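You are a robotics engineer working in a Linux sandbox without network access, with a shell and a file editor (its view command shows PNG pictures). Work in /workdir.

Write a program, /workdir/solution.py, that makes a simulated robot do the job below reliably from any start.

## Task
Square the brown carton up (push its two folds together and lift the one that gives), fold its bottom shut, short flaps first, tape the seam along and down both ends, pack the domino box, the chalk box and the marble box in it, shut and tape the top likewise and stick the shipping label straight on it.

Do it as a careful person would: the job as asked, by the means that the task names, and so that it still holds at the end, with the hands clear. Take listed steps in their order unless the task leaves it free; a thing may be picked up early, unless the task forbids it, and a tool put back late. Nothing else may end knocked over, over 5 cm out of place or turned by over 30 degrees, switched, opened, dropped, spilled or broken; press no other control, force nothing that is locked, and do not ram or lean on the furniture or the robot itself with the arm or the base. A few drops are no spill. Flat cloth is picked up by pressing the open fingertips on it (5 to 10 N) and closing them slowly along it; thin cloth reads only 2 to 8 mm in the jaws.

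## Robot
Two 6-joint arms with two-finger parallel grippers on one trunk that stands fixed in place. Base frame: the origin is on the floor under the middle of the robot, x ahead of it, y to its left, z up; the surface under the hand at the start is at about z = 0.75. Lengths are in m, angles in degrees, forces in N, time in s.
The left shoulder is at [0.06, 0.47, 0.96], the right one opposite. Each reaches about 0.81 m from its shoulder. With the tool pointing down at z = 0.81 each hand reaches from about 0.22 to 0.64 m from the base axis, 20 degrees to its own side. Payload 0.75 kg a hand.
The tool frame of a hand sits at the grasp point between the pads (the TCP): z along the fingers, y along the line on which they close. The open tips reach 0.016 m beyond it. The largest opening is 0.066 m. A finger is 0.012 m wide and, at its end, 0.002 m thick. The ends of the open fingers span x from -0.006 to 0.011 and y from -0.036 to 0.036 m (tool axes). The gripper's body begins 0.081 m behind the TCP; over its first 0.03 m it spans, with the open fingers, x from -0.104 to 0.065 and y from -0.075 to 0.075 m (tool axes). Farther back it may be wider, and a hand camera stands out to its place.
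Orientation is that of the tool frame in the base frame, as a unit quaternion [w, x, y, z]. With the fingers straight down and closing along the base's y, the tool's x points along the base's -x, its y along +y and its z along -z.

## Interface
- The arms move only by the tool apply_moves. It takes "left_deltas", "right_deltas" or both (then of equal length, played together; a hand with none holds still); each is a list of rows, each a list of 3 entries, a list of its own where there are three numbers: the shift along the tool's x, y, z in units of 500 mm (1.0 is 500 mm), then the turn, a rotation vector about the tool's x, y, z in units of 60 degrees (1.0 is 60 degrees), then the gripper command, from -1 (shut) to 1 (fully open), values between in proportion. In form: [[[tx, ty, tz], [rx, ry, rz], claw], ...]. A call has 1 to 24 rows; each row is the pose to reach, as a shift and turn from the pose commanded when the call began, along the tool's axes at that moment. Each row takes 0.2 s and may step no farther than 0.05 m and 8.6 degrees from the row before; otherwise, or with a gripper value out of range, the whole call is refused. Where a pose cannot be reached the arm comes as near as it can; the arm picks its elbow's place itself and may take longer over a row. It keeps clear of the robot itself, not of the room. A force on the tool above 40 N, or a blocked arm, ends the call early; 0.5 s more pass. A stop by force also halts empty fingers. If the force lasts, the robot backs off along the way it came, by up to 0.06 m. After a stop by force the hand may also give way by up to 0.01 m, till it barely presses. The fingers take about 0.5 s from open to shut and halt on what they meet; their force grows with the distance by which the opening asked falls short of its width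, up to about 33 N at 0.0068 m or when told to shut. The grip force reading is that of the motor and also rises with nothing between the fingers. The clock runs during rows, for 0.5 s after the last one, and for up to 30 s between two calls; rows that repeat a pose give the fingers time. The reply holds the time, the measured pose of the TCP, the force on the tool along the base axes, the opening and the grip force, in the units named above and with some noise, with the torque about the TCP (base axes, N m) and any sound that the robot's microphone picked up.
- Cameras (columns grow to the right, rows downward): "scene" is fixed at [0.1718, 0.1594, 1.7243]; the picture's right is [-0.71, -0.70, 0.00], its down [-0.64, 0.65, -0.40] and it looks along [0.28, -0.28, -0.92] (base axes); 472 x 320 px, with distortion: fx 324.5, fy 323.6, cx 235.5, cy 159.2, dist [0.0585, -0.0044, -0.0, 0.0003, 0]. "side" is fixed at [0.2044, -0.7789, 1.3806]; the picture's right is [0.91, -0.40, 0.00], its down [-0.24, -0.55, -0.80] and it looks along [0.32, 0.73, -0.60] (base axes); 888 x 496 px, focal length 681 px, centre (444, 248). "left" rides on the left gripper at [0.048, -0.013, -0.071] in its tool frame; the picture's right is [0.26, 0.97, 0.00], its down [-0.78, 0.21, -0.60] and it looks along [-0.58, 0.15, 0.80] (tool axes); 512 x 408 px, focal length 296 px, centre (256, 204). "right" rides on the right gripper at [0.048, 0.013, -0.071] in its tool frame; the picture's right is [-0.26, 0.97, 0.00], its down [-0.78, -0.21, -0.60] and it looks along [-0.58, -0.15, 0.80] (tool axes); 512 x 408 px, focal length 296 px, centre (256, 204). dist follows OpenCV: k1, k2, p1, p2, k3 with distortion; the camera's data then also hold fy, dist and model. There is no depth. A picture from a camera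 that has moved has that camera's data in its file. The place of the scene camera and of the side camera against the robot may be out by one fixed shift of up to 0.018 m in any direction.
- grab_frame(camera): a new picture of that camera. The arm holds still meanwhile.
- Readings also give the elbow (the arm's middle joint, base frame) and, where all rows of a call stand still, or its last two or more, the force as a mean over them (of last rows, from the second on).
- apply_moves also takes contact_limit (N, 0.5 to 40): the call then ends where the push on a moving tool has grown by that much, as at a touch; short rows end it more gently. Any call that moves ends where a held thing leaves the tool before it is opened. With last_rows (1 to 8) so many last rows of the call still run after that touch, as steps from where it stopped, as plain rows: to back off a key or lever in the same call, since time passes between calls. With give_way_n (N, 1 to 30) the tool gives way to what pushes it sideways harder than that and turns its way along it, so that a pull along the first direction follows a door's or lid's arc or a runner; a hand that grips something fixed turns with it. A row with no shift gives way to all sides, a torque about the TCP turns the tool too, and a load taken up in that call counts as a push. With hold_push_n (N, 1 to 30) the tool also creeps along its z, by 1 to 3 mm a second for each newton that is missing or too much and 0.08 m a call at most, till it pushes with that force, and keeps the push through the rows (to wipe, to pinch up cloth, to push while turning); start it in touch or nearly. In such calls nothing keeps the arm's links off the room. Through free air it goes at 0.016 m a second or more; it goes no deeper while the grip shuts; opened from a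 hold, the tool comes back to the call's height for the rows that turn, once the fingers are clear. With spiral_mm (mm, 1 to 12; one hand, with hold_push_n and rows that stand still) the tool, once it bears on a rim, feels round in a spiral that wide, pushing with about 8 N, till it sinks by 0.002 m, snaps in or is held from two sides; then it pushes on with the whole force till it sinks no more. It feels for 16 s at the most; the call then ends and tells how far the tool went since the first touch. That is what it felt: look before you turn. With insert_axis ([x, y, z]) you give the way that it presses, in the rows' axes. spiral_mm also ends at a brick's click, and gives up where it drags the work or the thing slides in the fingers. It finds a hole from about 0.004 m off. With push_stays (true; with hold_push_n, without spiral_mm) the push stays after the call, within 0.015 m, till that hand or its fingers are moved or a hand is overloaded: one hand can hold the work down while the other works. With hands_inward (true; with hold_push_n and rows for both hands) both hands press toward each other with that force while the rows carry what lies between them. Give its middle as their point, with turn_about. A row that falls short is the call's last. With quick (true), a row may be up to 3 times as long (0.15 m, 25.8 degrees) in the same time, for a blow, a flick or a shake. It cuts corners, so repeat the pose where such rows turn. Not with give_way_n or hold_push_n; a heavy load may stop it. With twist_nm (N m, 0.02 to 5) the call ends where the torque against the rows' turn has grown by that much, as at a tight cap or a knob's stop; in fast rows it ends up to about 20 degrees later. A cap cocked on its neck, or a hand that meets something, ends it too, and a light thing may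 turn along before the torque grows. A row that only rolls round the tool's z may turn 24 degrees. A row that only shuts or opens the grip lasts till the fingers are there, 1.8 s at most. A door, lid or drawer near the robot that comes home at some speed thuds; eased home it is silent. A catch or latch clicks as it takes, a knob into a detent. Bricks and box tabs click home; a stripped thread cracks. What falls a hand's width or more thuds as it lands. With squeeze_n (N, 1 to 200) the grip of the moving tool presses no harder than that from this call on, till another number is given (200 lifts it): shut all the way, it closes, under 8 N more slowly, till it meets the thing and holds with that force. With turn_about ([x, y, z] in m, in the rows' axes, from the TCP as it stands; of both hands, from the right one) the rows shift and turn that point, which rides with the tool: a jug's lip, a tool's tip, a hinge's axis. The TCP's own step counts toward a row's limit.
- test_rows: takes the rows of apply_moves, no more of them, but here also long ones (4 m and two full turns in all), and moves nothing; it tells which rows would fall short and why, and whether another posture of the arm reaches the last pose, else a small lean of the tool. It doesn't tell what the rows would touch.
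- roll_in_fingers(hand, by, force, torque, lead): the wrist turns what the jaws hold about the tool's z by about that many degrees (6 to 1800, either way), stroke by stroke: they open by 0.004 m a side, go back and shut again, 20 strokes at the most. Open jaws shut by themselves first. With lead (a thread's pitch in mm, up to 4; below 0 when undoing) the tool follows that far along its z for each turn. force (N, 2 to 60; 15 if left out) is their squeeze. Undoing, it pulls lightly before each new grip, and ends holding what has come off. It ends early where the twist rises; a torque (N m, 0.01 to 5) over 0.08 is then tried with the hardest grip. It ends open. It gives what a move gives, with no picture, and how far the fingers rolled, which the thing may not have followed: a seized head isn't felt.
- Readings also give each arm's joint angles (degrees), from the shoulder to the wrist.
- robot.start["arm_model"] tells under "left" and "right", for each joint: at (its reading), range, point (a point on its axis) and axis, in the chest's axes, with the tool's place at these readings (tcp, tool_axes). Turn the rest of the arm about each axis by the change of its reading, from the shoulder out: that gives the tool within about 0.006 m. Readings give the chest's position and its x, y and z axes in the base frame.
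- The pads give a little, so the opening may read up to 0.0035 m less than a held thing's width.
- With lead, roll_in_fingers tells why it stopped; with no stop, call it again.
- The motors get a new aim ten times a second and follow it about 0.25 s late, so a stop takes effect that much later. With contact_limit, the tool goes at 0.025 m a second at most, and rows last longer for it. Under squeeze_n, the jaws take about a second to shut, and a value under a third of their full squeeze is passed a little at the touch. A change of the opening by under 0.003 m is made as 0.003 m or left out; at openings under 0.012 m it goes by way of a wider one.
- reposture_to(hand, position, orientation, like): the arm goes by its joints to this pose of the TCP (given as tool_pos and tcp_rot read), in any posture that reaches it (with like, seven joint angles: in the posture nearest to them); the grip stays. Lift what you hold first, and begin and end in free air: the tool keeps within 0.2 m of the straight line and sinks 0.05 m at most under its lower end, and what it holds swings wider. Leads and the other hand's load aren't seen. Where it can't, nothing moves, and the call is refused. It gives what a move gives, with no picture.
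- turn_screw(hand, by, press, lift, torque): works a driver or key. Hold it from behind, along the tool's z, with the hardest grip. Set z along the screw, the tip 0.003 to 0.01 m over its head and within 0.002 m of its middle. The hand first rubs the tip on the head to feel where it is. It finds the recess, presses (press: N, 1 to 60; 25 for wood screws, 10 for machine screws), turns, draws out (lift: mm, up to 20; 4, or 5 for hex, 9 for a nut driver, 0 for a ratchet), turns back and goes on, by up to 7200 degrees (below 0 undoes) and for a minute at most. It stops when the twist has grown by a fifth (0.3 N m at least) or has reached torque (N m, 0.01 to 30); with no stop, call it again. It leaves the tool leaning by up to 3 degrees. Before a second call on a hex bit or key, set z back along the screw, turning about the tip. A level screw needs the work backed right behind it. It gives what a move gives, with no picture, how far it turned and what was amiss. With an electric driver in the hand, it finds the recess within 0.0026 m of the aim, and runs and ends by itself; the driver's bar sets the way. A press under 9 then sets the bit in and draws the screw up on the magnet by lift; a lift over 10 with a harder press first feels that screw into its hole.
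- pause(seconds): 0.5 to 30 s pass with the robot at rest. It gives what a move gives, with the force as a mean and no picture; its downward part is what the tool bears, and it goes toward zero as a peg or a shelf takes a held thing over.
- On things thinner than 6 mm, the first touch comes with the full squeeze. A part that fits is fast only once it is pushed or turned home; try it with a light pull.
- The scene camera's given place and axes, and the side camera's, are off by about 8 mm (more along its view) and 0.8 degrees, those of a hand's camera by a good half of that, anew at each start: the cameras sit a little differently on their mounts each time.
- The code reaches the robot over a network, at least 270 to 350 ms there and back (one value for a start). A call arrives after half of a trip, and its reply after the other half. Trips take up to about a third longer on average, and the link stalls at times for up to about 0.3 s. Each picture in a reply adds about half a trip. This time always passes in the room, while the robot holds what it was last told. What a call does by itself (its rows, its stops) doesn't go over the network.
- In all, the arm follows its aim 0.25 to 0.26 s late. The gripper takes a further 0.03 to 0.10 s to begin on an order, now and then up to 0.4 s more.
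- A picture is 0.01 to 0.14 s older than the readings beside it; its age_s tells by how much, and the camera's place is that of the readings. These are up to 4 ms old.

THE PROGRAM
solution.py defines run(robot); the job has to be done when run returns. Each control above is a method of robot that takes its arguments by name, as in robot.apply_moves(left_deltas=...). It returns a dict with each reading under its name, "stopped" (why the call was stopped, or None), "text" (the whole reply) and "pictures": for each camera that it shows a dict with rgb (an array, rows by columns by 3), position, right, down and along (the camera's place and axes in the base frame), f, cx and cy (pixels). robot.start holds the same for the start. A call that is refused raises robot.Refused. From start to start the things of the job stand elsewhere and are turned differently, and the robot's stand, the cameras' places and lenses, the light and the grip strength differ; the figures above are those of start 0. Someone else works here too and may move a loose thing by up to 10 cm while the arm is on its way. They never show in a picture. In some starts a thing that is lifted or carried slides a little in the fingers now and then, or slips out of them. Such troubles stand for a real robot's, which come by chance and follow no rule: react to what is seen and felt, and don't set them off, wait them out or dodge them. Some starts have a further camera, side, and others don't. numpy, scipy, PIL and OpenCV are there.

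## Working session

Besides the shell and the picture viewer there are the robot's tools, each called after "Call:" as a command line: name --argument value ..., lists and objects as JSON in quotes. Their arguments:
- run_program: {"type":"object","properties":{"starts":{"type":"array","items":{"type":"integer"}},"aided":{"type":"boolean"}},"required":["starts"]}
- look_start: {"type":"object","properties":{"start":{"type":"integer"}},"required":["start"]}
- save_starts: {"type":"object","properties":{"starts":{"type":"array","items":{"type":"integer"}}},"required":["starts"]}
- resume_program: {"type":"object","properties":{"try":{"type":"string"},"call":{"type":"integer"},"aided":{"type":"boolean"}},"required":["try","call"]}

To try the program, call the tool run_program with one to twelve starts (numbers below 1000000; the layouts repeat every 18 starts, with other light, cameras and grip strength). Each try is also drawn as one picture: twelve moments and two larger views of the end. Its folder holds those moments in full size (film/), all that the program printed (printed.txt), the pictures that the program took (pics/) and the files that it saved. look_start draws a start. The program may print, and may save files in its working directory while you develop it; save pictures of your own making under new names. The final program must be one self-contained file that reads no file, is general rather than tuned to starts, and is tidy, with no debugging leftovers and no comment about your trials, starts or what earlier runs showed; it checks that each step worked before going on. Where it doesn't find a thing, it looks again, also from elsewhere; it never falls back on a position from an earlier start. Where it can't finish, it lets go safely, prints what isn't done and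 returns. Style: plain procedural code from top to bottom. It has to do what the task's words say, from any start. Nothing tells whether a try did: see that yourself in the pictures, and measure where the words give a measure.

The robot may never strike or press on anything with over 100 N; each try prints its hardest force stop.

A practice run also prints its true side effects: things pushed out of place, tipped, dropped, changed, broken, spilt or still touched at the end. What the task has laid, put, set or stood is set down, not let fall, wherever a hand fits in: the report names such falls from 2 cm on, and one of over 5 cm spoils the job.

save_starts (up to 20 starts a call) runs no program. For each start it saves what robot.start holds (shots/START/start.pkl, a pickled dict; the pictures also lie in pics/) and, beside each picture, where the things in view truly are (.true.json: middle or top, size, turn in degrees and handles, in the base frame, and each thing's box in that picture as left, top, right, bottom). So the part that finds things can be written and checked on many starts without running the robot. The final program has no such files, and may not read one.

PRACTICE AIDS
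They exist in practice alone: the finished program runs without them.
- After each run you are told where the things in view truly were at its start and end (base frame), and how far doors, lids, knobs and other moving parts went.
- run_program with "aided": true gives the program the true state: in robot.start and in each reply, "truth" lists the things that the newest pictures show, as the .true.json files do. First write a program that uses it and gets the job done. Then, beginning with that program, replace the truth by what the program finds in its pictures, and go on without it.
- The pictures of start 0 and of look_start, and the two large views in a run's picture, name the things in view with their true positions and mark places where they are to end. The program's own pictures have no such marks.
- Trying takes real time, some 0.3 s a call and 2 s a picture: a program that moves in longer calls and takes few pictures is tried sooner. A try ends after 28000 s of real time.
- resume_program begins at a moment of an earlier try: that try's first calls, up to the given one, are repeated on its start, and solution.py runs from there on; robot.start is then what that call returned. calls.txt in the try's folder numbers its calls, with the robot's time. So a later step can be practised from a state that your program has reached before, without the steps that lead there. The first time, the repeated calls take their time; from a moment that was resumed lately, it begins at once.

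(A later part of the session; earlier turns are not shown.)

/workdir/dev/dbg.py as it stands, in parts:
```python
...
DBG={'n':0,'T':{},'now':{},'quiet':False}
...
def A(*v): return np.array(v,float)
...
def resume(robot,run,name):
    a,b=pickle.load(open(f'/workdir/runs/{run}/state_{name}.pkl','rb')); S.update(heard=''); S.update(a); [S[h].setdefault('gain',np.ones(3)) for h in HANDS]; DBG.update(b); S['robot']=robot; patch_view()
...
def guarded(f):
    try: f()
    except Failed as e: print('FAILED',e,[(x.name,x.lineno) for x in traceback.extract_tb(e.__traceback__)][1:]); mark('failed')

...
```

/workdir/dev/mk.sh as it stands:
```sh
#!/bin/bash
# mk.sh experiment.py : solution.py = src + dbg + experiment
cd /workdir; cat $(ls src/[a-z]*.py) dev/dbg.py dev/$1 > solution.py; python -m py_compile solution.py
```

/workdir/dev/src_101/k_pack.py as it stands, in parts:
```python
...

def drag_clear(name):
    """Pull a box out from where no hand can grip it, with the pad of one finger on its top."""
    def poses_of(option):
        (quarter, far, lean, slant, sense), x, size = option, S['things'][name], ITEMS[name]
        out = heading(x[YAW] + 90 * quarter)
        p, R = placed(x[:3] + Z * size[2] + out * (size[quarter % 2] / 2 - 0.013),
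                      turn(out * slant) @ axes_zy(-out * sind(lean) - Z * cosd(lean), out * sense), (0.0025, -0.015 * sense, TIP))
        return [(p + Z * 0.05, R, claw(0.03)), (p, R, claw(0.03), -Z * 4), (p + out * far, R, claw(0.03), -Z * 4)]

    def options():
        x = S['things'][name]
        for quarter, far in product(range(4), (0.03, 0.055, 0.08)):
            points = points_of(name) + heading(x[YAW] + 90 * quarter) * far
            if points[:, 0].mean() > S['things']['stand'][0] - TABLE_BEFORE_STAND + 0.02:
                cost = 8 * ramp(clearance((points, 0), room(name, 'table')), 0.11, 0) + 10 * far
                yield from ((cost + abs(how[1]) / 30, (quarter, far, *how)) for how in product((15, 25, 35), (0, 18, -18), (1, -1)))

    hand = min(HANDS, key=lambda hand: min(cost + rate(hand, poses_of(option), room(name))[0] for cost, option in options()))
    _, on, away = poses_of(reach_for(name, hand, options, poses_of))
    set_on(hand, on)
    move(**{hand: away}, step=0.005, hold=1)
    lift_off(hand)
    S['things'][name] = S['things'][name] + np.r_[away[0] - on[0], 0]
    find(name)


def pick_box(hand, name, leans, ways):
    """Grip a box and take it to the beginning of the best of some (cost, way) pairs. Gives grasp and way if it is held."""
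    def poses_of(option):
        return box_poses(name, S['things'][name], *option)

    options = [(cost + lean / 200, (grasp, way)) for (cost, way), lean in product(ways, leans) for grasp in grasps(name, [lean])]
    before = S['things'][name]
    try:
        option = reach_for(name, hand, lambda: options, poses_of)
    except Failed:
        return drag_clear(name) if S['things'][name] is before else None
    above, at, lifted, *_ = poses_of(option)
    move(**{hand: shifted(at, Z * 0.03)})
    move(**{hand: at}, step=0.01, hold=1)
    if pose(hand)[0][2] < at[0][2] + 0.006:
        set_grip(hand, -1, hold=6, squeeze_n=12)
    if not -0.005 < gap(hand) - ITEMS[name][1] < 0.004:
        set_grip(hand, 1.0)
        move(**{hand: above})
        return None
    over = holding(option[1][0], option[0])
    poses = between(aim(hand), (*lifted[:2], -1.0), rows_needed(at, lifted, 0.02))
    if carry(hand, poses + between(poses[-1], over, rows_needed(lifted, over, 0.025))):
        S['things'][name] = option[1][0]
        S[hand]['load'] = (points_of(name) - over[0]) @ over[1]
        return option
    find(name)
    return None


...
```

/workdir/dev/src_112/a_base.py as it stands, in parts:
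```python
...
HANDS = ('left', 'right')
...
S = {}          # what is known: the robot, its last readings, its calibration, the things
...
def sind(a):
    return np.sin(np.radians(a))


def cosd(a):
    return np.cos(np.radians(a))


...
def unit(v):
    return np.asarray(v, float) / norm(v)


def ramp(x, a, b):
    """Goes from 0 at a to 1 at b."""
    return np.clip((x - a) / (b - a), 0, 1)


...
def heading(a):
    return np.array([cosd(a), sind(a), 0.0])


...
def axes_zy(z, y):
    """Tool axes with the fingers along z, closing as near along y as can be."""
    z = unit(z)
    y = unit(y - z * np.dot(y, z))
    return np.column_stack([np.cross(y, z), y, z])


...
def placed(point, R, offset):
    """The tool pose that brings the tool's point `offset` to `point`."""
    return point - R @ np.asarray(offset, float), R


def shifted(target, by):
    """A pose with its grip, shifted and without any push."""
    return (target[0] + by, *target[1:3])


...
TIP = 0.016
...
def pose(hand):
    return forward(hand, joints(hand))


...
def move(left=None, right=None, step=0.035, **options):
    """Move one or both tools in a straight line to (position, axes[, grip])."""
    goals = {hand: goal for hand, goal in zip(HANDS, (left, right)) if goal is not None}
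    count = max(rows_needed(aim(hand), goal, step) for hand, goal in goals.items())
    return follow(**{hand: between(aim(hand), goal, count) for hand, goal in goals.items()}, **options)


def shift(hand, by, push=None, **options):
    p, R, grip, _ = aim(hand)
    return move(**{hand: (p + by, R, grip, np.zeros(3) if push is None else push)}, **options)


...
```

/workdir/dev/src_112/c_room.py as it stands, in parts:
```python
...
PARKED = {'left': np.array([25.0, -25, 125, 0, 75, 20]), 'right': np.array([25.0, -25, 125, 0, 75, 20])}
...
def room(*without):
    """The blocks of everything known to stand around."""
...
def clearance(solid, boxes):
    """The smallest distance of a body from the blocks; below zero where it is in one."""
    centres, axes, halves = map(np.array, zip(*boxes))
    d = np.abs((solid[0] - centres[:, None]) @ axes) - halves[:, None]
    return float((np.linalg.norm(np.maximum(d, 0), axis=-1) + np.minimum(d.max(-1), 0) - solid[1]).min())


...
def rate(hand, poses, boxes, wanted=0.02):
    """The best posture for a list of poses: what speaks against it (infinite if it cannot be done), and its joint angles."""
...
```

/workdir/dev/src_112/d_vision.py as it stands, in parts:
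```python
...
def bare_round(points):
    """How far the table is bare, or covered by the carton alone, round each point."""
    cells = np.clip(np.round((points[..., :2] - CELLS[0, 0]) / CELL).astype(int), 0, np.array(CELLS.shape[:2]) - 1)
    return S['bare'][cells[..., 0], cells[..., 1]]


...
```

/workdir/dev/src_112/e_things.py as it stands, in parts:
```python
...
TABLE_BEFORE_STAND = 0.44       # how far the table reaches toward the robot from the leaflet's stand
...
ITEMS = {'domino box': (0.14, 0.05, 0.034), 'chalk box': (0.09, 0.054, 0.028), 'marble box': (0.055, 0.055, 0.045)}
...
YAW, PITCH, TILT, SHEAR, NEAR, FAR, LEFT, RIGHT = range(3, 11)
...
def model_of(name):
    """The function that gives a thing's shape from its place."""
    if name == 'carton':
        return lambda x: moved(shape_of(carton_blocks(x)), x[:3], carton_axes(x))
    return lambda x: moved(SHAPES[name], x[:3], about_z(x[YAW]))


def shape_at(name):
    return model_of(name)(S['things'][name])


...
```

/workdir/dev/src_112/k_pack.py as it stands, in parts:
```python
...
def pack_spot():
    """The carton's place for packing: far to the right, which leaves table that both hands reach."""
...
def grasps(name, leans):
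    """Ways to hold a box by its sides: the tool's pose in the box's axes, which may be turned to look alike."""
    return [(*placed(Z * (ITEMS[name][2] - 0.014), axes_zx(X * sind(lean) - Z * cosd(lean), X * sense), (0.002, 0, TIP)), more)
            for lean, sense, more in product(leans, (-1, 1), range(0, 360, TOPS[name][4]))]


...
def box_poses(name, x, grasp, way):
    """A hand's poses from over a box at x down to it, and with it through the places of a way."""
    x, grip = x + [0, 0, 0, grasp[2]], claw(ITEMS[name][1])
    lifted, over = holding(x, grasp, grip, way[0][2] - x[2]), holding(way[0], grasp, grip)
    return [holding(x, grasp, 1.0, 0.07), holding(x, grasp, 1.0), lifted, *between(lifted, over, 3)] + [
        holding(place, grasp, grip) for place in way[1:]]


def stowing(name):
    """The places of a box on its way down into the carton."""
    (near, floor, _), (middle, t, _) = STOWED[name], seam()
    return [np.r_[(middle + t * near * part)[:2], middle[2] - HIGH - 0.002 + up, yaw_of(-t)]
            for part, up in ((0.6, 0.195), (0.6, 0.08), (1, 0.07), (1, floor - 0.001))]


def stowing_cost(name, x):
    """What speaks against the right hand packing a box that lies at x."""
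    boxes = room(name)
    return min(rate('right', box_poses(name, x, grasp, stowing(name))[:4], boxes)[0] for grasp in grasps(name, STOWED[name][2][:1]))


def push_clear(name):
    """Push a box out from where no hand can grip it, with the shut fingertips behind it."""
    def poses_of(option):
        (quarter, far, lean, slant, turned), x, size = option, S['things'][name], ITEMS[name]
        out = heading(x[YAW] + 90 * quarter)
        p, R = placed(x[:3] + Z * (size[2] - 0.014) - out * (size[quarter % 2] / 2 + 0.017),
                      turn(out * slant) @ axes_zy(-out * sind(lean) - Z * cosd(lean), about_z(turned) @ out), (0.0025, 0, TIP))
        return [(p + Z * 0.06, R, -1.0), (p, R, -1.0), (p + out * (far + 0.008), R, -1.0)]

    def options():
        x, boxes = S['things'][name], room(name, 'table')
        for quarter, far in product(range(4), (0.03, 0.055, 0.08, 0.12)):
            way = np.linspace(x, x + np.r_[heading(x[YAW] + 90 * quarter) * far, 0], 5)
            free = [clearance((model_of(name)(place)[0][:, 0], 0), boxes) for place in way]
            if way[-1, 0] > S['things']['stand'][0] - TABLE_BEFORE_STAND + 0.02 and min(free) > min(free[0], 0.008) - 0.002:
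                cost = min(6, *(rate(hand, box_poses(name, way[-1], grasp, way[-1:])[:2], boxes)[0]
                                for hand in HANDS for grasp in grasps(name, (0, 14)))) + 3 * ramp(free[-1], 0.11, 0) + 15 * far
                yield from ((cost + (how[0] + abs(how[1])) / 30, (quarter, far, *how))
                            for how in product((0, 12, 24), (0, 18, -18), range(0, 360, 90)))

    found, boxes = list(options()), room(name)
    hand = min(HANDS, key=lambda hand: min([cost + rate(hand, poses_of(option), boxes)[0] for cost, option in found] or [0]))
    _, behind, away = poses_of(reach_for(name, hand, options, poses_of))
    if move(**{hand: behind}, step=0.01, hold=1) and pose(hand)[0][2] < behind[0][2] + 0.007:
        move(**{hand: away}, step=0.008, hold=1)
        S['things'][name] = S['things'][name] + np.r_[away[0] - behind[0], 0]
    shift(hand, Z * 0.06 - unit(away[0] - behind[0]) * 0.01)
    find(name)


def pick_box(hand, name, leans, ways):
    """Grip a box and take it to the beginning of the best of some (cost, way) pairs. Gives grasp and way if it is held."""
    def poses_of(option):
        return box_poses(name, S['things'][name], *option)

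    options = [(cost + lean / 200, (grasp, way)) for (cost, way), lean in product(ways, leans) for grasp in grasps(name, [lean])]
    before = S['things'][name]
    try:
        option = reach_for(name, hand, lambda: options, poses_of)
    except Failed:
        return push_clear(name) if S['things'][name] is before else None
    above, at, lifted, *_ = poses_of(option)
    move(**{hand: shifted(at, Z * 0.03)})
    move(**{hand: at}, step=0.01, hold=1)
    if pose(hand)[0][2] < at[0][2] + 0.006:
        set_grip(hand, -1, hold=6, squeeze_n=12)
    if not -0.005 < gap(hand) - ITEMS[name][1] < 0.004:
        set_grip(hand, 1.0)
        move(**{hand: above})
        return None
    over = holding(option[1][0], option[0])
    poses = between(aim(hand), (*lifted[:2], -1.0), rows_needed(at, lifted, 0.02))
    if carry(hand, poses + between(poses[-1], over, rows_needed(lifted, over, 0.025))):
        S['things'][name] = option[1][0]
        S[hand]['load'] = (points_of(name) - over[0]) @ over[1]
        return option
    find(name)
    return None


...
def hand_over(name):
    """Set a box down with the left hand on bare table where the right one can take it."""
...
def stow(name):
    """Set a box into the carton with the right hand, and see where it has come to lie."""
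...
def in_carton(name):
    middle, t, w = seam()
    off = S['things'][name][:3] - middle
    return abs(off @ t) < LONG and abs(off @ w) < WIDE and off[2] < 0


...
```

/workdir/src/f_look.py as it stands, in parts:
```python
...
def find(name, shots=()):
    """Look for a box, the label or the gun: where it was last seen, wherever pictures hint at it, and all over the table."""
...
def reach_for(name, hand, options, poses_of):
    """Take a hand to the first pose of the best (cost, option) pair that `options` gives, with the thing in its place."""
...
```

View /workdir/runs/113_start74/film.png

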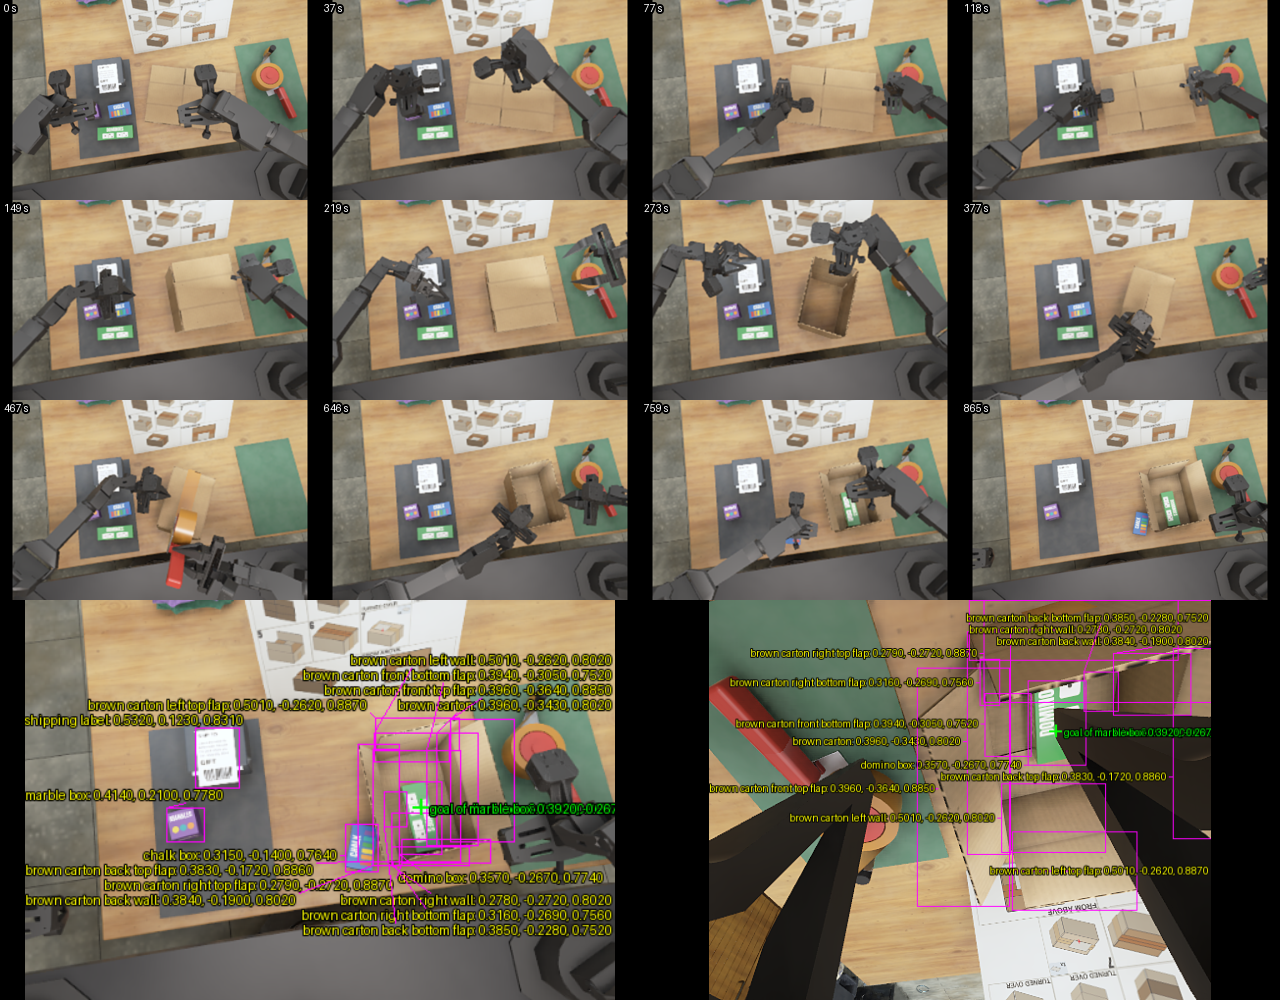

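```bash
cd /workdir && cat dev/full.py > dev/e77.py && cat >> dev/e77.py <<'EOF'
def drag(name, by, force):
    def poses_of(option):
        az, lean, roll = option
        x = S['things'][name]
        z = -heading(az) * sind(lean) - Z * cosd(lean)
        p, R = placed(x[:3] + Z * ITEMS[name][2], axes_zy(z, heading(az + roll)), (0.0025, 0, TIP))
        return [(p - z * 0.05, R, -1.0), (p, R, -1.0), (p + by, R, -1.0)]
    options = [(lean / 40, (az, lean, roll)) for az, lean, roll in product(range(0, 360, 30), (0, 15, 30, 45), range(0, 360, 90))]
    boxes = room(name)
    hand = min(HANDS, key=lambda h: min(c + rate(h, poses_of(o), boxes)[0] for c, o in options))
    option = reach_for(name, hand, lambda: options, poses_of)
    a, b, c = poses_of(option)
    print(hand, option, 'before', DBG['now'][name]['centre'], DBG['now'][name]['yaw'])
    move(**{hand: shifted(b, Z * 0.004)}, step=0.015)
    move(**{hand: (*b, -Z * force)}, hold=2)
    print(S['read'][hand + '_wrist_force'], pose(hand)[0] - b[0])
    move(**{hand: (*c, -Z * force + unit(by) * force * 0.7)}, step=0.006, hold=2)
    print(S['read'][hand + '_wrist_force'], pose(hand)[0] - c[0])
    shift(hand, Z * 0.06)
    find(name)
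    print('after', DBG['now'][name]['centre'], DBG['now'][name]['yaw'], S['things'][name])
def part():
    drag('chalk box', Y * 0.06, 6)
    drag('chalk box', X * 0.05, 3)
    drag('chalk box', Y * 0.06, 9)
def run(robot):
    resume(robot,'113_start74','failed'); DBG['quiet']=True
    guarded(part)
EOF
bash dev/mk.sh e77.py
```

```text
(no output)
```

Call:
resume_program --try "113_start74" --call 394 --aided true

```text
start 74: the program ran to its end; ended at 942 s after 51 calls; force stops 0; side effects: none; picture: runs/114_start74/film.png
truly, at the start (base frame, m): brown carton middle [0.44, -0.13, 0.752], turned -105.0 degrees; domino box middle [0.317, 0.127, 0.773], turned -94.0 degrees; brown carton inside top [0.397, -0.118, 0.828], turned -105.0 degrees; chalk box middle [0.407, 0.1, 0.77], turned -87.0 degrees; marble box middle [0.414, 0.21, 0.778], turned -83.0 degrees; shipping label middle [0.532, 0.123, 0.831], turned -91.0 degrees; black packing board middle [0.433, 0.16, 0.753], turned -91.0 degrees; label feeder middle [0.558, 0.123, 0.793], turned -91.0 degrees; brown carton back bottom flap middle [0.314, -0.251, 0.761], turned to 0.0 degrees (shut 90.0, open 0.0); brown carton front bottom flap middle [0.354, -0.106, 0.752], turned to 0.0 degrees (shut 90.0, open 0.0); brown carton left bottom flap middle [0.367, -0.073, 0.758], turned to 0.0 degrees (shut 90.0, open 0.0); brown carton right bottom flap middle [0.309, -0.286, 0.754], turned to -0.0 degrees (shut 90.0, open 0.0); brown carton back wall middle [0.4, -0.274, 0.761], turned to 178.0 degrees (shut 90.0, open 0.0); brown carton left wall middle [0.449, -0.096, 0.758], turned to 2.0 degrees (shut 90.0, open 0.0); brown carton right wall middle [0.391, -0.308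, 0.754], turned to 2.0 degrees (shut 90.0, open 0.0); brown carton back top flap middle [0.486, -0.298, 0.761], turned to 0.0 degrees (shut 90.0, open 0.0)
truly, at the end (base frame, m): brown carton middle [0.396, -0.343, 0.802], turned -178.0 degrees; domino box middle [0.357, -0.267, 0.774], turned -178.0 degrees; brown carton inside top [0.392, -0.267, 0.758], turned -178.0 degrees; chalk box middle [0.361, -0.014, 0.764], turned -18.0 degrees; marble box middle [0.414, 0.21, 0.778], turned -83.0 degrees; shipping label middle [0.532, 0.123, 0.831], turned -91.0 degrees; brown carton back top flap middle [0.383, -0.172, 0.886], turned to -28.9 degrees (shut 90.0, open 0.0); brown carton left top flap middle [0.501, -0.262, 0.887], turned to 0.1 degrees (shut 90.0, open 0.0); brown carton back wall middle [0.384, -0.19, 0.802], turned to 92.1 degrees (shut 90.0, open 0.0); brown carton right top flap middle [0.279, -0.272, 0.887], turned to 1.1 degrees (shut 90.0, open 0.0); black packing board middle [0.433, 0.16, 0.753], turned -91.0 degrees; brown carton left wall middle [0.501, -0.262, 0.802], turned to 87.9 degrees (shut 90.0, open 0.0); brown carton front top flap middle [0.396, -0.364, 0.885], turned to -32.5 degrees (shut 90.0, open 0.0); brown carton back bottom flap middle [0.385, -0.228, 0.752], turned to 90.2 degrees (shut 90.0, open 0.0); label feeder middle [0.558, 0.123, 0.793], turned -91.0 degrees; brown carton right wall middle [0.278, -0.272, 0.802], turned to 87.9 degrees (shut 90.0, open 0.0)
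truly, parts that move: brown carton back bottom flap turns from 90 (shut) to 0 (open) degrees: 0 at the start, -1.7 to 90.3 on the way, 90.2 at the end; brown carton front bottom flap turns from 90 (shut) to 0 (open) degrees: 0 at the start, -1.5 to 90.3 on the way, 90.2 at the end; brown carton left bottom flap turns from 90 (shut) to 0 (open) degrees: 0 at the start, 0 to 102 on the way, 89.8 at the end; brown carton right bottom flap turns from 90 (shut) to 0 (open) degrees: -0 at the start, -0 to 105 on the way, 89.8 at the end; brown carton back wall turns from 90 (shut) to 0 (open) degrees: 178 at the start, 45 to 178 on the way, 92.1 at the end; brown carton left wall turns from 90 (shut) to 0 (open) degrees: 2 at the start, 2 to 135 on the way, 87.9 at the end; brown carton right wall turns from 90 (shut) to 0 (open) degrees: 2 at the start, 2 to 135 on the way, 87.9 at the end; brown carton back top flap turns from 90 (shut) to 0 (open) degrees: 0 at the start, -60.7 to 3.1 on the way, -28.9 at the end
left (90, 45, 0) before [0.315, -0.14, 0.764] -18.0
[-2.5, 9.0, 12.2] [ 0.     -0.      0.0007]
[2.6, -6.8, 3.5] [0.0005 0.0027 0.0014]
after [0.316, -0.077, 0.764] -18.0 [  0.3234  -0.0771   0.7538 162.3166]
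right (120, 15, 0) before [0.316, -0.077, 0.764] -18.0
[-0.9, 0.3, 10.6] [ 0.0011 -0.0014  0.0008]
[-7.9, -6.9, 5.9] [-0.0011  0.0007  0.0013]
after [0.364, -0.075, 0.764] -18.0 [  0.372   -0.0752   0.7539 162.6   ]
right (150, 15, 90) before [0.364, -0.075, 0.764] -18.0
[-4.2, -2.9, 20.1] [0.0008 0.0004 0.0018]
[-3.4, -12.5, 13.6] [0.0003 0.0017 0.0023]
after [0.361, -0.014, 0.764] -18.0 [  0.3679  -0.0161   0.7525 162.2815]
```

```bash
cd /workdir && python - <<'EOF'
s=open('src/k_pack.py').read()
a=s.index('def push_clear'); b=s.index('def pick_box')
new='''def drag_clear(name):
    """Drag a box out from where no hand can grip it, with the shut fingertips pressed on its top."""
    def poses_of(option):
        by, azimuth, lean, turned = option
        down = -heading(azimuth) * sind(lean) - Z * cosd(lean)
        p, R = placed(S['things'][name][:3] + Z * ITEMS[name][2], axes_zy(down, heading(azimuth + turned)), (0.0025, 0, TIP))
        return [(p - down * 0.05, R, -1.0), (p, R, -1.0), (p + by, R, -1.0)]

    def options():
        x, boxes, drags = S['things'][name], room(name, 'table'), []
        for angle, far in product(range(0, 360, 30), (0.03, 0.06, 0.09, 0.12)):
            way = np.linspace(x, x + np.r_[heading(angle) * far, 0], 5)
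            edges = [model_of(name)(place)[0][:, 0] for place in way]
            free, bare = [clearance((points, 0), boxes) for points in edges], [bare_round(points).min() > 0 for points in edges]
            if way[-1, 0] > S['things']['stand'][0] - TABLE_BEFORE_STAND + 0.02 and min(free) > min(free[0], 0.008) - 0.002:
                cost = min(6, *(rate(hand, box_poses(name, way[-1], grasp, way[-1:])[:2], boxes)[0]
                                for hand in HANDS for grasp in grasps(name, (0, 14))))
                drags.append((cost + 3 * ramp(free[-1], 0.11, 0) + 15 * far + 4 * (min(bare) < max(bare)), heading(angle) * far))
        return [(cost + how[1] / 40, (by, *how)) for cost, by in sorted(drags, key=lambda pair: pair[0])[:4]
                for how in product(range(0, 360, 30), (12, 28, 44, 58), range(0, 360, 90))]

    found, boxes = options(), room(name)
    hand = min(HANDS, key=lambda hand: min([cost + rate(hand, poses_of(option), boxes)[0] for cost, option in found] or [0]))
    option = reach_for(name, hand, options, poses_of)
    _, on, away = poses_of(option)
    if move(**{hand: shifted(on, Z * 0.004)}, step=0.015) and move(**{hand: (*on, -Z * 5)}, hold=2):
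        move(**{hand: (*away, unit(option[0]) * 3.5 - Z * 5)}, step=0.006, hold=2)
        S['things'][name] = S['things'][name] + np.r_[(pose(hand)[0] - on[0])[:2], 0, 0]
    shift(hand, pose(hand)[1][:, 2] * -0.05)
    find(name)


'''
s=s[:a]+new+s[b:]
s=s.replace('return push_clear(name)','return drag_clear(name)')
open('src/k_pack.py','w').write(s)
EOF
sed -i 's/push_clear/drag_clear/' dev/full.py; grep -n "push_clear" -r src dev/full.py dev/dry.py dev/e72.py dev/whole_tail.py dev/mocks.py; grep -n "def bare_round" -A8 src/*.py; cat dev/e72.py | tail -25
```

```text
src/d_vision.py:148:def bare_round(points):
src/d_vision.py-149-    """How far the table is bare, or covered by the carton alone, round each point."""
src/d_vision.py-150-    cells = np.clip(np.round((points[..., :2] - CELLS[0, 0]) / CELL).astype(int), 0, np.array(CELLS.shape[:2]) - 1)
src/d_vision.py-151-    return S['bare'][cells[..., 0], cells[..., 1]]
src/d_vision.py-152-
src/d_vision.py-153-
src/d_vision.py-154-def colour_map(shots, hue, z):
src/d_vision.py-155-    """How well each cell of the level z agrees with a hue, mostly by the pictures that show it steeply and near."""
src/d_vision.py-156-    points = np.dstack([CELLS, np.full(CELLS.shape[:2], z)])
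_route=route
def route(hand,goal,grip,*a):
    r=_route(hand,goal,grip,*a)
    if r is None: say('  NOWAY',hand,np.round(goal),a,where()[-60:])
    return r
def stages():
    DBG['worst']={}
    for n,s in STEPS[1:]: s()
```

```bash
cd /workdir && cat dev/u.py | head -30; cat dev/dry.py | head -70
```

```text
import os,sys
for f in sorted(os.listdir('/workdir/src')):
    if f.endswith('.py') and f[0]!='z': exec(open('/workdir/src/'+f).read())
import pickle,glob
np.set_printoptions(precision=4, suppress=True, linewidth=170)
def A(*v): return np.array(v,float)
def shots_of(run): return [pickle.load(open(f,'rb')) for f in sorted(glob.glob(f'/workdir/runs/{run}/shot_*.pkl'))]
def state(run,name):
    a,b=pickle.load(open(f'/workdir/runs/{run}/state_{name}.pkl','rb')); S.update(a); return b
def rect(s,O,a,b,na,nb,res):
    i,j=np.meshgrid(np.arange(na),np.arange(nb)); m=project(s,O+i[...,None]*res*a+j[...,None]*res*b).astype(np.float32)
    return cv2.remap(s['rgb'],m[...,0],m[...,1],cv2.INTER_CUBIC)
def save(ims,cols=None,name='a'):
    cols=cols or len(ims); H=max(i.shape[0] for i in ims); W=max(i.shape[1] for i in ims); M=np.zeros(((len(ims)+cols-1)//cols*H,cols*W,3),np.uint8)
    for k,i in enumerate(ims):
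        if i.ndim==2: i=np.dstack([i]*3)
        M[k//cols*H:k//cols*H+i.shape[0],k%cols*W:k%cols*W+i.shape[1]]=i
    cv2.imwrite(f'/workdir/v/{name}.png',M[:,:,::-1])
import json
def layout(k):
    T={}
    for f in sorted(glob.glob(f'/workdir/shots/{k}/pics/*.true.json')):
        for t in json.load(open(f))['things']: T.setdefault(t['name'],t)
    return T
def draw(shot,shapes,others=(),scale=1.0,mask=True):
    im=shot['rgb'].copy()
    if mask: im[free_view(shot)==0]//=2
    im=cv2.resize(im,None,fx=scale,fy=scale,interpolation=cv2.INTER_CUBIC)
    for sh,col in zip(shapes,[(255,0,255),(0,255,255),(255,255,0),(0,0,255)]*5):
        for a,b in (project(shot,sh[0][in_sight(shot,sh,others)])+.5)*scale-.5:
# dry.py eN.py run:mark [run:mark ...] [-v] : runs stages() of an experiment on a kinematic mock
import sys,os,traceback,builtins
exec(open('/workdir/dev/u.py').read())
os.makedirs('/tmp/dry',exist_ok=True); os.chdir('/tmp/dry')
exec(open('/workdir/dev/dbg.py').read()); exec(open('/workdir/dev/'+sys.argv[1]).read())
V='-v' in sys.argv; say=builtins.print
def where(): return '>'.join('%s:%d'%(x.name,x.lineno) for x in traceback.extract_stack()[:-2] if x.filename=='<string>' and x.name not in('<module>','follow','move','sweep','shift','swing_joints','stages','travel','move_exactly'))
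def play(tracks,**o):
    worst={}; q5=99; lim=99; parts={n:shape_at(n)[1] for n in S['things'] if n!='carton' and n not in IGNORE}; parts['trunk']=TRUNK
    for k in range(max(map(len,tracks.values()))):
        for h,tr in tracks.items(): S[h]['aim'],S[h]['grip'],S[h]['push']=tr[min(k,len(tr)-1)]
        B={h:body(h,S[h]['aim'],S[h]['grip']) for h in HANDS}
        for h in tracks:
            q=S[h]['aim']; q5=min(q5,abs(q[4])); lim=min(lim,(q-LIMITS[:,0]).min(),(LIMITS[:,1]-q).min(),q[2]-20)
            for n,b in parts.items(): worst[h[0]+':'+n]=min(worst.get(h[0]+':'+n,9),clearance(B[h],b))
        worst['arms']=min(worst.get('arms',9),apart(*B.values()))
    DBG['t']=DBG.get('t',0)+max(map(len,tracks.values()))*.2+1
    bad=' '.join('%s=%.0f'%(k,v*1000) for k,v in worst.items() if v<0.012)+(' q5=%.0f'%q5 if q5<17 and 'travel' not in str(traceback.extract_stack()) else '')+(' lim=%.0f'%lim if lim<6 else '')
    flip=len(tracks)==1 and 'swing_joints' in str(traceback.extract_stack()) and q5<17
    if flip and not V and bad.strip().startswith('q5'): return True
    if 'worst' in DBG:
        for k,v in [(k,v*1000) for k,v in worst.items()]+[('q5',99 if flip else q5),('lim',lim)]:
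            if v<DBG['worst'].get(k,(25,))[0]: DBG['worst'][k]=(v,where().split('>')[-1])
    elif bad.strip() or V: say('   ',where(),bad,[np.round(S[h]['aim']).astype(int).tolist() for h in tracks])
    return True
IGNORE=set()
def call(n,**k): return S['read']
GRASP=float(os.environ.get('GRASP',33))
_move=move
def move(*a,**k):
    S['heard']='rip'; return _move(*a,**k)
def joints(h): return S[h]['aim']
def gap(h): return (S[h]['grip']+1)*.033
def sync(h): pass
def reposture(h,q,c): S[h]["aim"]=q
def picture(h): return None
def see_carton_again(shots): pass
def see_carton(hands=HANDS,*a,**k):
    for hand in hands: look(hand,points_of('carton')[::6],0.4,32,unit([-0.3,-SIDE[hand],0]))
def locate(name,shots): return True
rep=side=scene=mark=lambda *a,**k:None
if os.path.exists('/workdir/dev/mocks.py'): exec(open('/workdir/dev/mocks.py').read())
for arg in sys.argv[2:]:
    if arg[0]=='-': continue
    r,m=arg.split(':'); S.clear(); state(r,m); patch_view(); S['bare']=np.minimum(S['bare'],np.maximum(CELLS[...,0]-S['things']['stand'][0]+TABLE_BEFORE_STAND,0)); S['read']=dict(S.get('read',{}),right_grasp_force=GRASP); DBG['t']=0; t0=time.process_time(); say(r)
    try: stages(); say('    ok, robot time %.0f cpu %.0f'%(DBG['t'],time.process_time()-t0))
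    except Failed as e: say('    FAILED',[(x.name,x.lineno) for x in traceback.extract_tb(e.__traceback__)][2:],e)
```

```bash
cd /workdir && cat dev/mocks.py | head -30; cat > dev/e78.py <<'EOF'
import copy
_dc=drag_clear
def drag_clear(name):
    DBG['drags']+=1; return _dc(name)
def stages():
    rng=np.random.default_rng(int(os.environ.get('SEED',0)))
    DBG['worst']={}
    x=pack_spot(); x[LEFT]=x[RIGHT]=-30; S['things']['carton']=x
    for h in HANDS: S[h]['aim']=PARKED[h]
    base=copy.deepcopy({k:v for k,v in S.items() if k!='robot'})
    for k in range(int(os.environ.get('N',6))):
        S.update(copy.deepcopy(base)); DBG['drags']=0; DBG['worst']={}
        name=list(ITEMS)[k%3]
        for n in list(ITEMS)[:k%3]: S['things'][n]=stowing(n)[-1]
        while True:
            x=S['things'][name].copy()
            if k%2: x=np.array([rng.uniform(.26,.42),rng.uniform(-.09,0),S['table'],rng.uniform(-90,90)])
            x+=np.r_[heading(rng.uniform(0,360))*rng.uniform(.05,.1),rng.uniform(-25,25)]
            pts=model_of(name)(x)[0][:,0]
            c=clearance((pts,0),[b for n in S['things'] if n!=name for b in shape_at(n)[1]])
            if 0.003<c<0.03 and pts[:,0].min()>S['things']['stand'][0]-TABLE_BEFORE_STAND-0.01: break
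        S['things'][name]=x; t0=time.process_time()
        try:
            for i in range(9):
                if in_carton(name): break
                if stowing_cost(name,S['things'][name])<3: stow(name)
                else: hand_over(name)
            r='ok' if in_carton(name) else 'NOT IN'
        except Failed as e: r='FAILED %s %s'%(e,[(x.name,x.lineno) for x in traceback.extract_tb(e.__traceback__)][1:])
        say('  ',name,np.round(x,3),'c %.0f'%(c*1000),r,'loops',i,'drags',DBG['drags'],'cpu %.0f'%(time.process_time()-t0),{k:(round(v[0]),v[1]) for k,v in DBG['worst'].items() if v[0]<5 and name not in k})
    DBG['worst']={}
EOF
set -- $(cat dev/all.txt); (N=6 timeout 550 python dev/dry.py e78.py $1 $2 $3 $4 $5 > /tmp/d1.txt 2>&1 &) ; N=6 SEED=1 timeout 550 python dev/dry.py e78.py ${6} ${7} ${8} ${9} ${18} > /tmp/d2.txt 2>&1; sleep 20; cat /tmp/d1.txt /tmp/d2.txt | cut -c1-260
```

```text
DRY=True
def still_there(name,hands): return True
_gap=gap
def gap(h):
    st=str(traceback.extract_stack())
    if S[h]['grip']>-1 or sys._getframe(1).f_code.co_name in('body','situated'): return _gap(h)
    if 'pick_box' in st or 'set_box' in st:
        f=sys._getframe()
        while f.f_code.co_name not in('pick_box','set_box'): f=f.f_back
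        return ITEMS[f.f_locals['name']][1]
    return 0.02 if 'gun' not in S['things'] else 0.003
if 'flare_flaps' in globals():
    _flare=flare_flaps
    def flare_flaps(): _flare(); note_flaps(left=-25,right=-25)
    _set_box=set_box
    def set_box(h,name,grasp,way): say('      ',h,name,np.round(way[-1],3),'lean %.0f'%np.degrees(np.arccos(-grasp[1][2,2])),'camera %.0f'%grasp[1][0,0]); _set_box(h,name,grasp,way)
    _pick=pick_box
    def pick_box(h,name,*a): IGNORE.add(name); return _pick(h,name,*a)
def seen_grasp(h,name,g): return g
def see_label(*a): return A(0.001,0.003,2)
def taped(): return True
def see_gun(*a): S['right']['shut']=gap('right')
def folds_give(*a): return True
_see=see_carton
def see_carton(hands=HANDS,*a,**k):
    _see([h for h in hands if idle(h)])
    if S['things']['carton'][TILT]>45:
        s=look(hands[-1],points_of('carton')[::6],0.36,60,-X); p,R=forward('right',S['right']['aim']); c=p+R@S['right']['mount'][0]; d=c-S['things']['carton'][:3]
        pass
def see_roller(): S['roller']=(0,0)
101_start54
       left domino box [ 0.3   -0.03   0.749 60.   ] lean 0 camera -1
       right domino box [ 0.363 -0.26   0.756  0.   ] lean 0 camera -1
   domino box [ 0.328  0.241  0.756 60.408] c 30 ok loops 2 drags 0 cpu 4 {}
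       left chalk box [  0.27   -0.05    0.749 -90.   ] lean 28 camera 1
       right chalk box [ 0.36 -0.26  0.79  0.  ] lean 0 camera -1
   chalk box [  0.298  -0.104   0.75  100.382] c 29 ok loops 2 drags 0 cpu 3 {}
       left marble box [  0.315  -0.03    0.749 -90.   ] lean 28 camera 1
       right marble box [ 0.468 -0.26   0.756  0.   ] lean 27 camera -1
   marble box [ 0.475  0.172  0.756 23.716] c 3 ok loops 2 drags 0 cpu 7 {'l:label': (2, 'pick_box:115')}
       left domino box [  0.36   -0.04    0.749 -15.   ] lean 28 camera 1
       right domino box [ 0.363 -0.26   0.756  0.   ] lean 0 camera -1
   domino box [  0.331  -0.104   0.75  -50.018] c 8 ok loops 2 drags 0 cpu 3 {}
Traceback (most recent call last):
  File "<string>", line 110, in pick_box
  File "<string>", line 154, in reach_for
  File "<string>", line 116, in choose
Failed: the left arm has no room or no reach

During handling of the above exception, another exception occurred:

Traceback (most recent call last):
  File "/workdir/dev/dry.py", line 46, in <module>
    try: stages(); say('    ok, robot time %.0f cpu %.0f'%(DBG['t'],time.process_time()-t0))
         ~~~~~~^^
  File "<string>", line 27, in stages
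  File "<string>", line 154, in hand_over
  File "<string>", line 18, in pick_box
  File "<string>", line 112, in pick_box
  File "<string>", line 4, in drag_clear
  File "<string>", line 99, in drag_clear
  File "<string>", line 54, in find
  File "<string>", line 91, in likeliest
  File "<string>", line 169, in colour_places
  File "<string>", line 159, in colour_map
  File "<string>", line 68, in project
TypeError: 'NoneType' object is not subscriptable
101_start59
       left domino box [ 0.405 -0.05   0.752  0.   ] lean 28 camera -1
       right domino box [ 0.383 -0.26   0.759  0.   ] lean 0 camera -1
   domino box [ 0.455  0.011  0.759 95.992] c 9 ok loops 2 drags 0 cpu 2 {'l:chalk box': (3, 'pick_box:115')}
Traceback (most recent call last):
  File "<string>", line 110, in pick_box
  File "<string>", line 154, in reach_for
  File "<string>", line 116, in choose
Failed: the left arm has no room or no reach

During handling of the above exception, another exception occurred:

Traceback (most recent call last):
  File "/workdir/dev/dry.py", line 46, in <module>
    try: stages(); say('    ok, robot time %.0f cpu %.0f'%(DBG['t'],time.process_time()-t0))
         ~~~~~~^^
  File "<string>", line 27, in stages
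  File "<string>", line 154, in hand_over
  File "<string>", line 18, in pick_box
  File "<string>", line 112, in pick_box
  File "<string>", line 4, in drag_clear
  File "<string>", line 99, in drag_clear
  File "<string>", line 54, in find
  File "<string>", line 91, in likeliest
  File "<string>", line 169, in colour_places
  File "<string>", line 159, in colour_map
  File "<string>", line 68, in project
TypeError: 'NoneType' object is not subscriptable
```

```bash
cd /workdir && sed -i '1a def find(name,shots=()): pass' dev/e78.py && set -- $(cat dev/all.txt); N=9 timeout 550 python dev/dry.py e78.py $1 $2 $3 $4 $5 > /tmp/d1.txt 2>&1 & 
cd /workdir; set -- $(cat dev/all.txt); N=9 SEED=1 timeout 550 python dev/dry.py e78.py ${6} ${7} ${8} ${9} ${18} > /tmp/d2.txt 2>&1; wait; cat /tmp/d1.txt /tmp/d2.txt | grep -v 'lean\|robot time' | grep -v 'drags 0 cpu [0-9]* {}' | cut -c1-230; cat /tmp/d1.txt /tmp/d2.txt | grep -c loops
```

```text
101_start54
   marble box [ 0.475  0.172  0.756 23.716] c 3 ok loops 2 drags 0 cpu 6 {'l:label': (2, 'pick_box:115')}
   chalk box [ 0.476  0.158  0.755 74.31 ] c 5 ok loops 3 drags 1 cpu 10 {}
   marble box [  0.439  -0.131   0.75  -48.161] c 12 ok loops 2 drags 1 cpu 8 {}
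   chalk box [  0.478  -0.121   0.75  -82.926] c 12 ok loops 3 drags 1 cpu 8 {}
101_start55
   chalk box [ 0.335 -0.047  0.749 60.68 ] c 12 ok loops 3 drags 1 cpu 8 {}
   domino box [ 0.257 -0.075  0.749 70.975] c 11 ok loops 2 drags 1 cpu 6 {}
   marble box [ 0.46  -0.048  0.749 38.296] c 25 ok loops 2 drags 1 cpu 6 {}
   domino box [ 0.308  0.321  0.756 66.046] c 6 ok loops 2 drags 0 cpu 3 {'l:trunk': (5, 'set_box:136')}
   chalk box [ 0.222 -0.14   0.749 49.571] c 10 ok loops 4 drags 2 cpu 15 {}
   marble box [ 0.405  0.249  0.755 27.477] c 26 ok loops 2 drags 0 cpu 7 {'l:label': (0, 'pick_box:115')}
101_start56
   domino box [ 0.355  0.087  0.759 97.61 ] c 3 ok loops 3 drags 1 cpu 9 {}
   chalk box [ 0.497 -0.123  0.753 16.958] c 20 ok loops 3 drags 2 cpu 9 {}
   domino box [ 0.466 -0.007  0.753 55.573] c 18 NOT IN loops 8 drags 9 cpu 32 {}
   chalk box [ 0.459  0.061  0.759 74.083] c 16 ok loops 2 drags 1 cpu 5 {}
   marble box [ 0.365 -0.117  0.753 57.576] c 27 ok loops 2 drags 1 cpu 8 {}
   chalk box [  0.301  -0.107   0.753 -30.063] c 28 ok loops 2 drags 1 cpu 6 {}
101_start57
   chalk box [ 0.497 -0.123  0.751 16.958] c 10 FAILED the left arm has no room or no reach [('hand_over', 154), ('pick_box', 18), ('pick_box', 112), ('drag_clear', 5), ('drag_clear', 93), ('reach_for', 154), ('choose', 116)] loop
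   domino box [ 0.337 -0.108  0.751 -8.256] c 29 ok loops 2 drags 1 cpu 5 {}
   marble box [ 0.365 -0.117  0.751 57.576] c 17 ok loops 2 drags 1 cpu 7 {}
   chalk box [  0.301  -0.107   0.751 -30.063] c 18 ok loops 2 drags 1 cpu 6 {}
098_start40
   chalk box [ 0.497 -0.123  0.752 16.958] c 20 ok loops 3 drags 2 cpu 10 {}
   marble box [ 0.556  0.154  0.758 38.296] c 4 ok loops 2 drags 0 cpu 5 {'l:label': (1, 'pick_box:115')}
   domino box [ 0.466 -0.007  0.752 55.573] c 5 ok loops 2 drags 1 cpu 4 {}
   chalk box [ 0.548  0.079  0.758 82.741] c 22 ok loops 3 drags 1 cpu 6 {}
   marble box [ 0.365 -0.117  0.752 57.576] c 27 ok loops 2 drags 1 cpu 7 {}
   chalk box [ 0.387 -0.109  0.752 78.864] c 23 ok loops 3 drags 1 cpu 7 {}
101_start59
   domino box [ 0.455  0.011  0.759 95.992] c 9 ok loops 2 drags 0 cpu 2 {'l:chalk box': (3, 'pick_box:115')}
   chalk box [ 0.354 -0.106  0.753 54.039] c 23 NOT IN loops 8 drags 9 cpu 43 {}
   marble box [0.574 0.153 0.759 3.626] c 4 ok loops 2 drags 0 cpu 5 {'l:label': (-1, 'pick_box:115')}
   domino box [ 0.422 -0.014  0.753 28.641] c 7 ok loops 2 drags 1 cpu 5 {}
   chalk box [  0.577   0.059   0.759 118.131] c 5 NOT IN loops 8 drags 9 cpu 39 {}
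   marble box [  0.447  -0.121   0.753 -47.372] c 22 ok loops 3 drags 1 cpu 10 {'lim': (3, 'drag_clear:98')}
   chalk box [ 0.356 -0.106  0.753 31.77 ] c 29 NOT IN loops 8 drags 9 cpu 40 {}
   marble box [ 0.568  0.095  0.759 35.618] c 7 ok loops 2 drags 0 cpu 4 {'l:label': (1, 'pick_box:115')}
101_start60
   chalk box [ 0.47  -0.12   0.751  1.273] c 23 ok loops 4 drags 2 cpu 11 {}
   chalk box [   0.426   -0.109    0.751 -106.487] c 12 ok loops 3 drags 1 cpu 7 {}
098_start43
   domino box [ 0.354 -0.106  0.752 54.039] c 4 ok loops 2 drags 1 cpu 5 {}
   chalk box [ 0.483  0.103  0.757 84.705] c 28 ok loops 3 drags 1 cpu 8 {}
   marble box [ 0.349 -0.122  0.752 69.344] c 24 ok loops 2 drags 1 cpu 7 {}
   chalk box [  0.478  -0.105   0.752 -81.369] c 28 ok loops 3 drags 1 cpu 7 {}
101_start44
   chalk box [ 0.47  -0.12   0.751  1.273] c 3 FAILED the left arm has no room or no reach [('hand_over', 154), ('pick_box', 18), ('pick_box', 112), ('drag_clear', 5), ('drag_clear', 93), ('reach_for', 154), ('choose', 116)] loops
   domino box [  0.434  -0.072   0.751 -22.614] c 30 ok loops 3 drags 1 cpu 5 {}
   chalk box [ 0.522  0.272  0.757 89.049] c 4 ok loops 3 drags 1 cpu 6 {}
   marble box [ 0.354 -0.106  0.751 54.039] c 7 ok loops 2 drags 1 cpu 7 {}
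   chalk box [  0.447  -0.1     0.751 -25.178] c 8 ok loops 3 drags 1 cpu 6 {}
   marble box [ 0.499  0.274  0.756 32.778] c 22 ok loops 2 drags 0 cpu 7 {'l:label': (5, 'pick_box:115')}
101_start53
   chalk box [ 0.405 -0.022  0.75  72.187] c 9 ok loops 2 drags 0 cpu 3 {'l:label': (0, 'pick_box:115'), 'l:trunk': (1, 'set_box:136')}
   marble box [0.397 0.087 0.756 9.496] c 11 ok loops 2 drags 0 cpu 6 {'l:label': (1, 'pick_box:115')}
   domino box [ 0.486 -0.039  0.75  37.065] c 4 ok loops 4 drags 3 cpu 11 {}
   chalk box [ 0.402  0.05   0.756 93.343] c 11 ok loops 2 drags 1 cpu 5 {'l:trunk': (3, 'drag_clear:98')}
   marble box [  0.476  -0.04    0.75  -30.607] c 26 ok loops 2 drags 1 cpu 6 {}
   chalk box [  0.328  -0.113   0.75  -24.523] c 25 ok loops 2 drags 1 cpu 5 {}
90
```

```bash
cd /workdir && cat > dev/e79.py <<'EOF'
import copy
def find(name,shots=()): pass
_dc=drag_clear
def drag_clear(name):
    b=S['things'][name]; _dc(name); say('   drag',np.round(b,3),np.round(S['things'][name],3),'stow %.1f'%stowing_cost(name,S['things'][name]))
_pb=pick_box
def pick_box(hand,name,leans,ways):
    say('   pick',hand,name,len(ways),sorted(round(w[0],1) for w in ways)[:5]); return _pb(hand,name,leans,ways)
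def stages():
    DBG['worst']={}
    x=pack_spot(); x[LEFT]=x[RIGHT]=-30; S['things']['carton']=x; say(x[:3],{n:np.round(S['things'][n],3) for n in ('label',*ITEMS)})
    for h in HANDS: S[h]['aim']=PARKED[h]
    name=os.environ['NAME']
    for n in list(ITEMS)[:list(ITEMS).index(name)]: S['things'][n]=stowing(n)[-1]
    S['things'][name]=A(*eval(os.environ['AT']))
    for i in range(4):
        if in_carton(name): break
        if stowing_cost(name,S['things'][name])<3: stow(name)
        else: hand_over(name)
EOF
grep -o '101_start5[679][^ ]*\|101_start44[^ ]*' dev/all.txt; NAME='chalk box' AT='0.354,-0.106,0.753,54' python dev/dry.py e79.py 101_start59:survey1; NAME='domino box' AT='0.466,-0.007,0.753,55.573' python dev/dry.py e79.py 101_start56:survey1;  NAME='chalk box' AT='0.497,-0.123,0.751,17' python dev/dry.py e79.py 101_start57:survey1
```

```text
101_start56:survey1
101_start57:survey1
101_start59:survey1
101_start44:survey1
101_start59
[ 0.4153 -0.26    0.8054] {'label': array([0.635, 0.098, 0.763, 6.758]), 'domino box': array([ 0.422,  0.073,  0.759, 93.512]), 'chalk box': array([  0.513,   0.059,   0.759, 100.679]), 'marble box': array([ 0.506,  0.168,  0.759, 13.865])}
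   pick left chalk box 0 []
   drag [ 0.354 -0.106  0.753 54.   ] [ 0.354  0.014  0.753 54.   ] stow inf
   pick left chalk box 0 []
   drag [ 0.354  0.014  0.753 54.   ] [ 0.339  0.04   0.753 54.   ] stow inf
   pick left chalk box 0 []
   drag [ 0.339  0.04   0.753 54.   ] [ 0.354  0.014  0.753 54.   ] stow inf
   pick left chalk box 0 []
   drag [ 0.354  0.014  0.753 54.   ] [ 0.339  0.04   0.753 54.   ] stow inf
    ok, robot time 40 cpu 17
101_start56
[ 0.395  -0.26    0.8056] {'label': array([ 0.537,  0.123,  0.762, -0.997]), 'domino box': array([ 0.323,  0.127,  0.759, 86.127]), 'chalk box': array([ 0.413,  0.101,  0.759, 92.855]), 'marble box': array([0.42, 0.21, 0.76, 6.51])}
   pick left domino box 50 [np.float64(0.1), np.float64(0.1), np.float64(0.1), np.float64(0.1), np.float64(0.1)]
   drag [ 0.466 -0.007  0.753 55.573] [ 0.44  -0.022  0.753 55.573] stow inf
   pick left domino box 50 [np.float64(0.0), np.float64(0.0), np.float64(0.0), np.float64(0.0), np.float64(0.0)]
   drag [ 0.44  -0.022  0.753 55.573] [ 0.47  -0.022  0.753 55.573] stow inf
   pick left domino box 50 [np.float64(0.0), np.float64(0.0), np.float64(0.0), np.float64(0.0), np.float64(0.0)]
   drag [ 0.47  -0.022  0.753 55.573] [ 0.44  -0.022  0.753 55.573] stow inf
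   pick left domino box 50 [np.float64(0.0), np.float64(0.0), np.float64(0.0), np.float64(0.0), np.float64(0.0)]
   drag [ 0.44  -0.022  0.753 55.573] [ 0.47  -0.022  0.753 55.573] stow inf
    ok, robot time 37 cpu 15
101_start57
[ 0.395 -0.25   0.804] {'label': array([0.612, 0.194, 0.76 , 5.126]), 'domino box': array([ 0.4  ,  0.172,  0.757, 92.531]), 'chalk box': array([ 0.492,  0.156,  0.757, 99.51 ]), 'marble box': array([ 0.486,  0.266,  0.758, 13.666])}
   pick left chalk box 38 [np.float64(0.9), np.float64(0.9), np.float64(0.9), np.float64(0.9), np.float64(0.9)]
    FAILED [('hand_over', 154), ('pick_box', 18), ('pick_box', 8), ('pick_box', 112), ('drag_clear', 5), ('drag_clear', 93), ('reach_for', 154), ('choose', 116)] the left arm has no room or no reach
```

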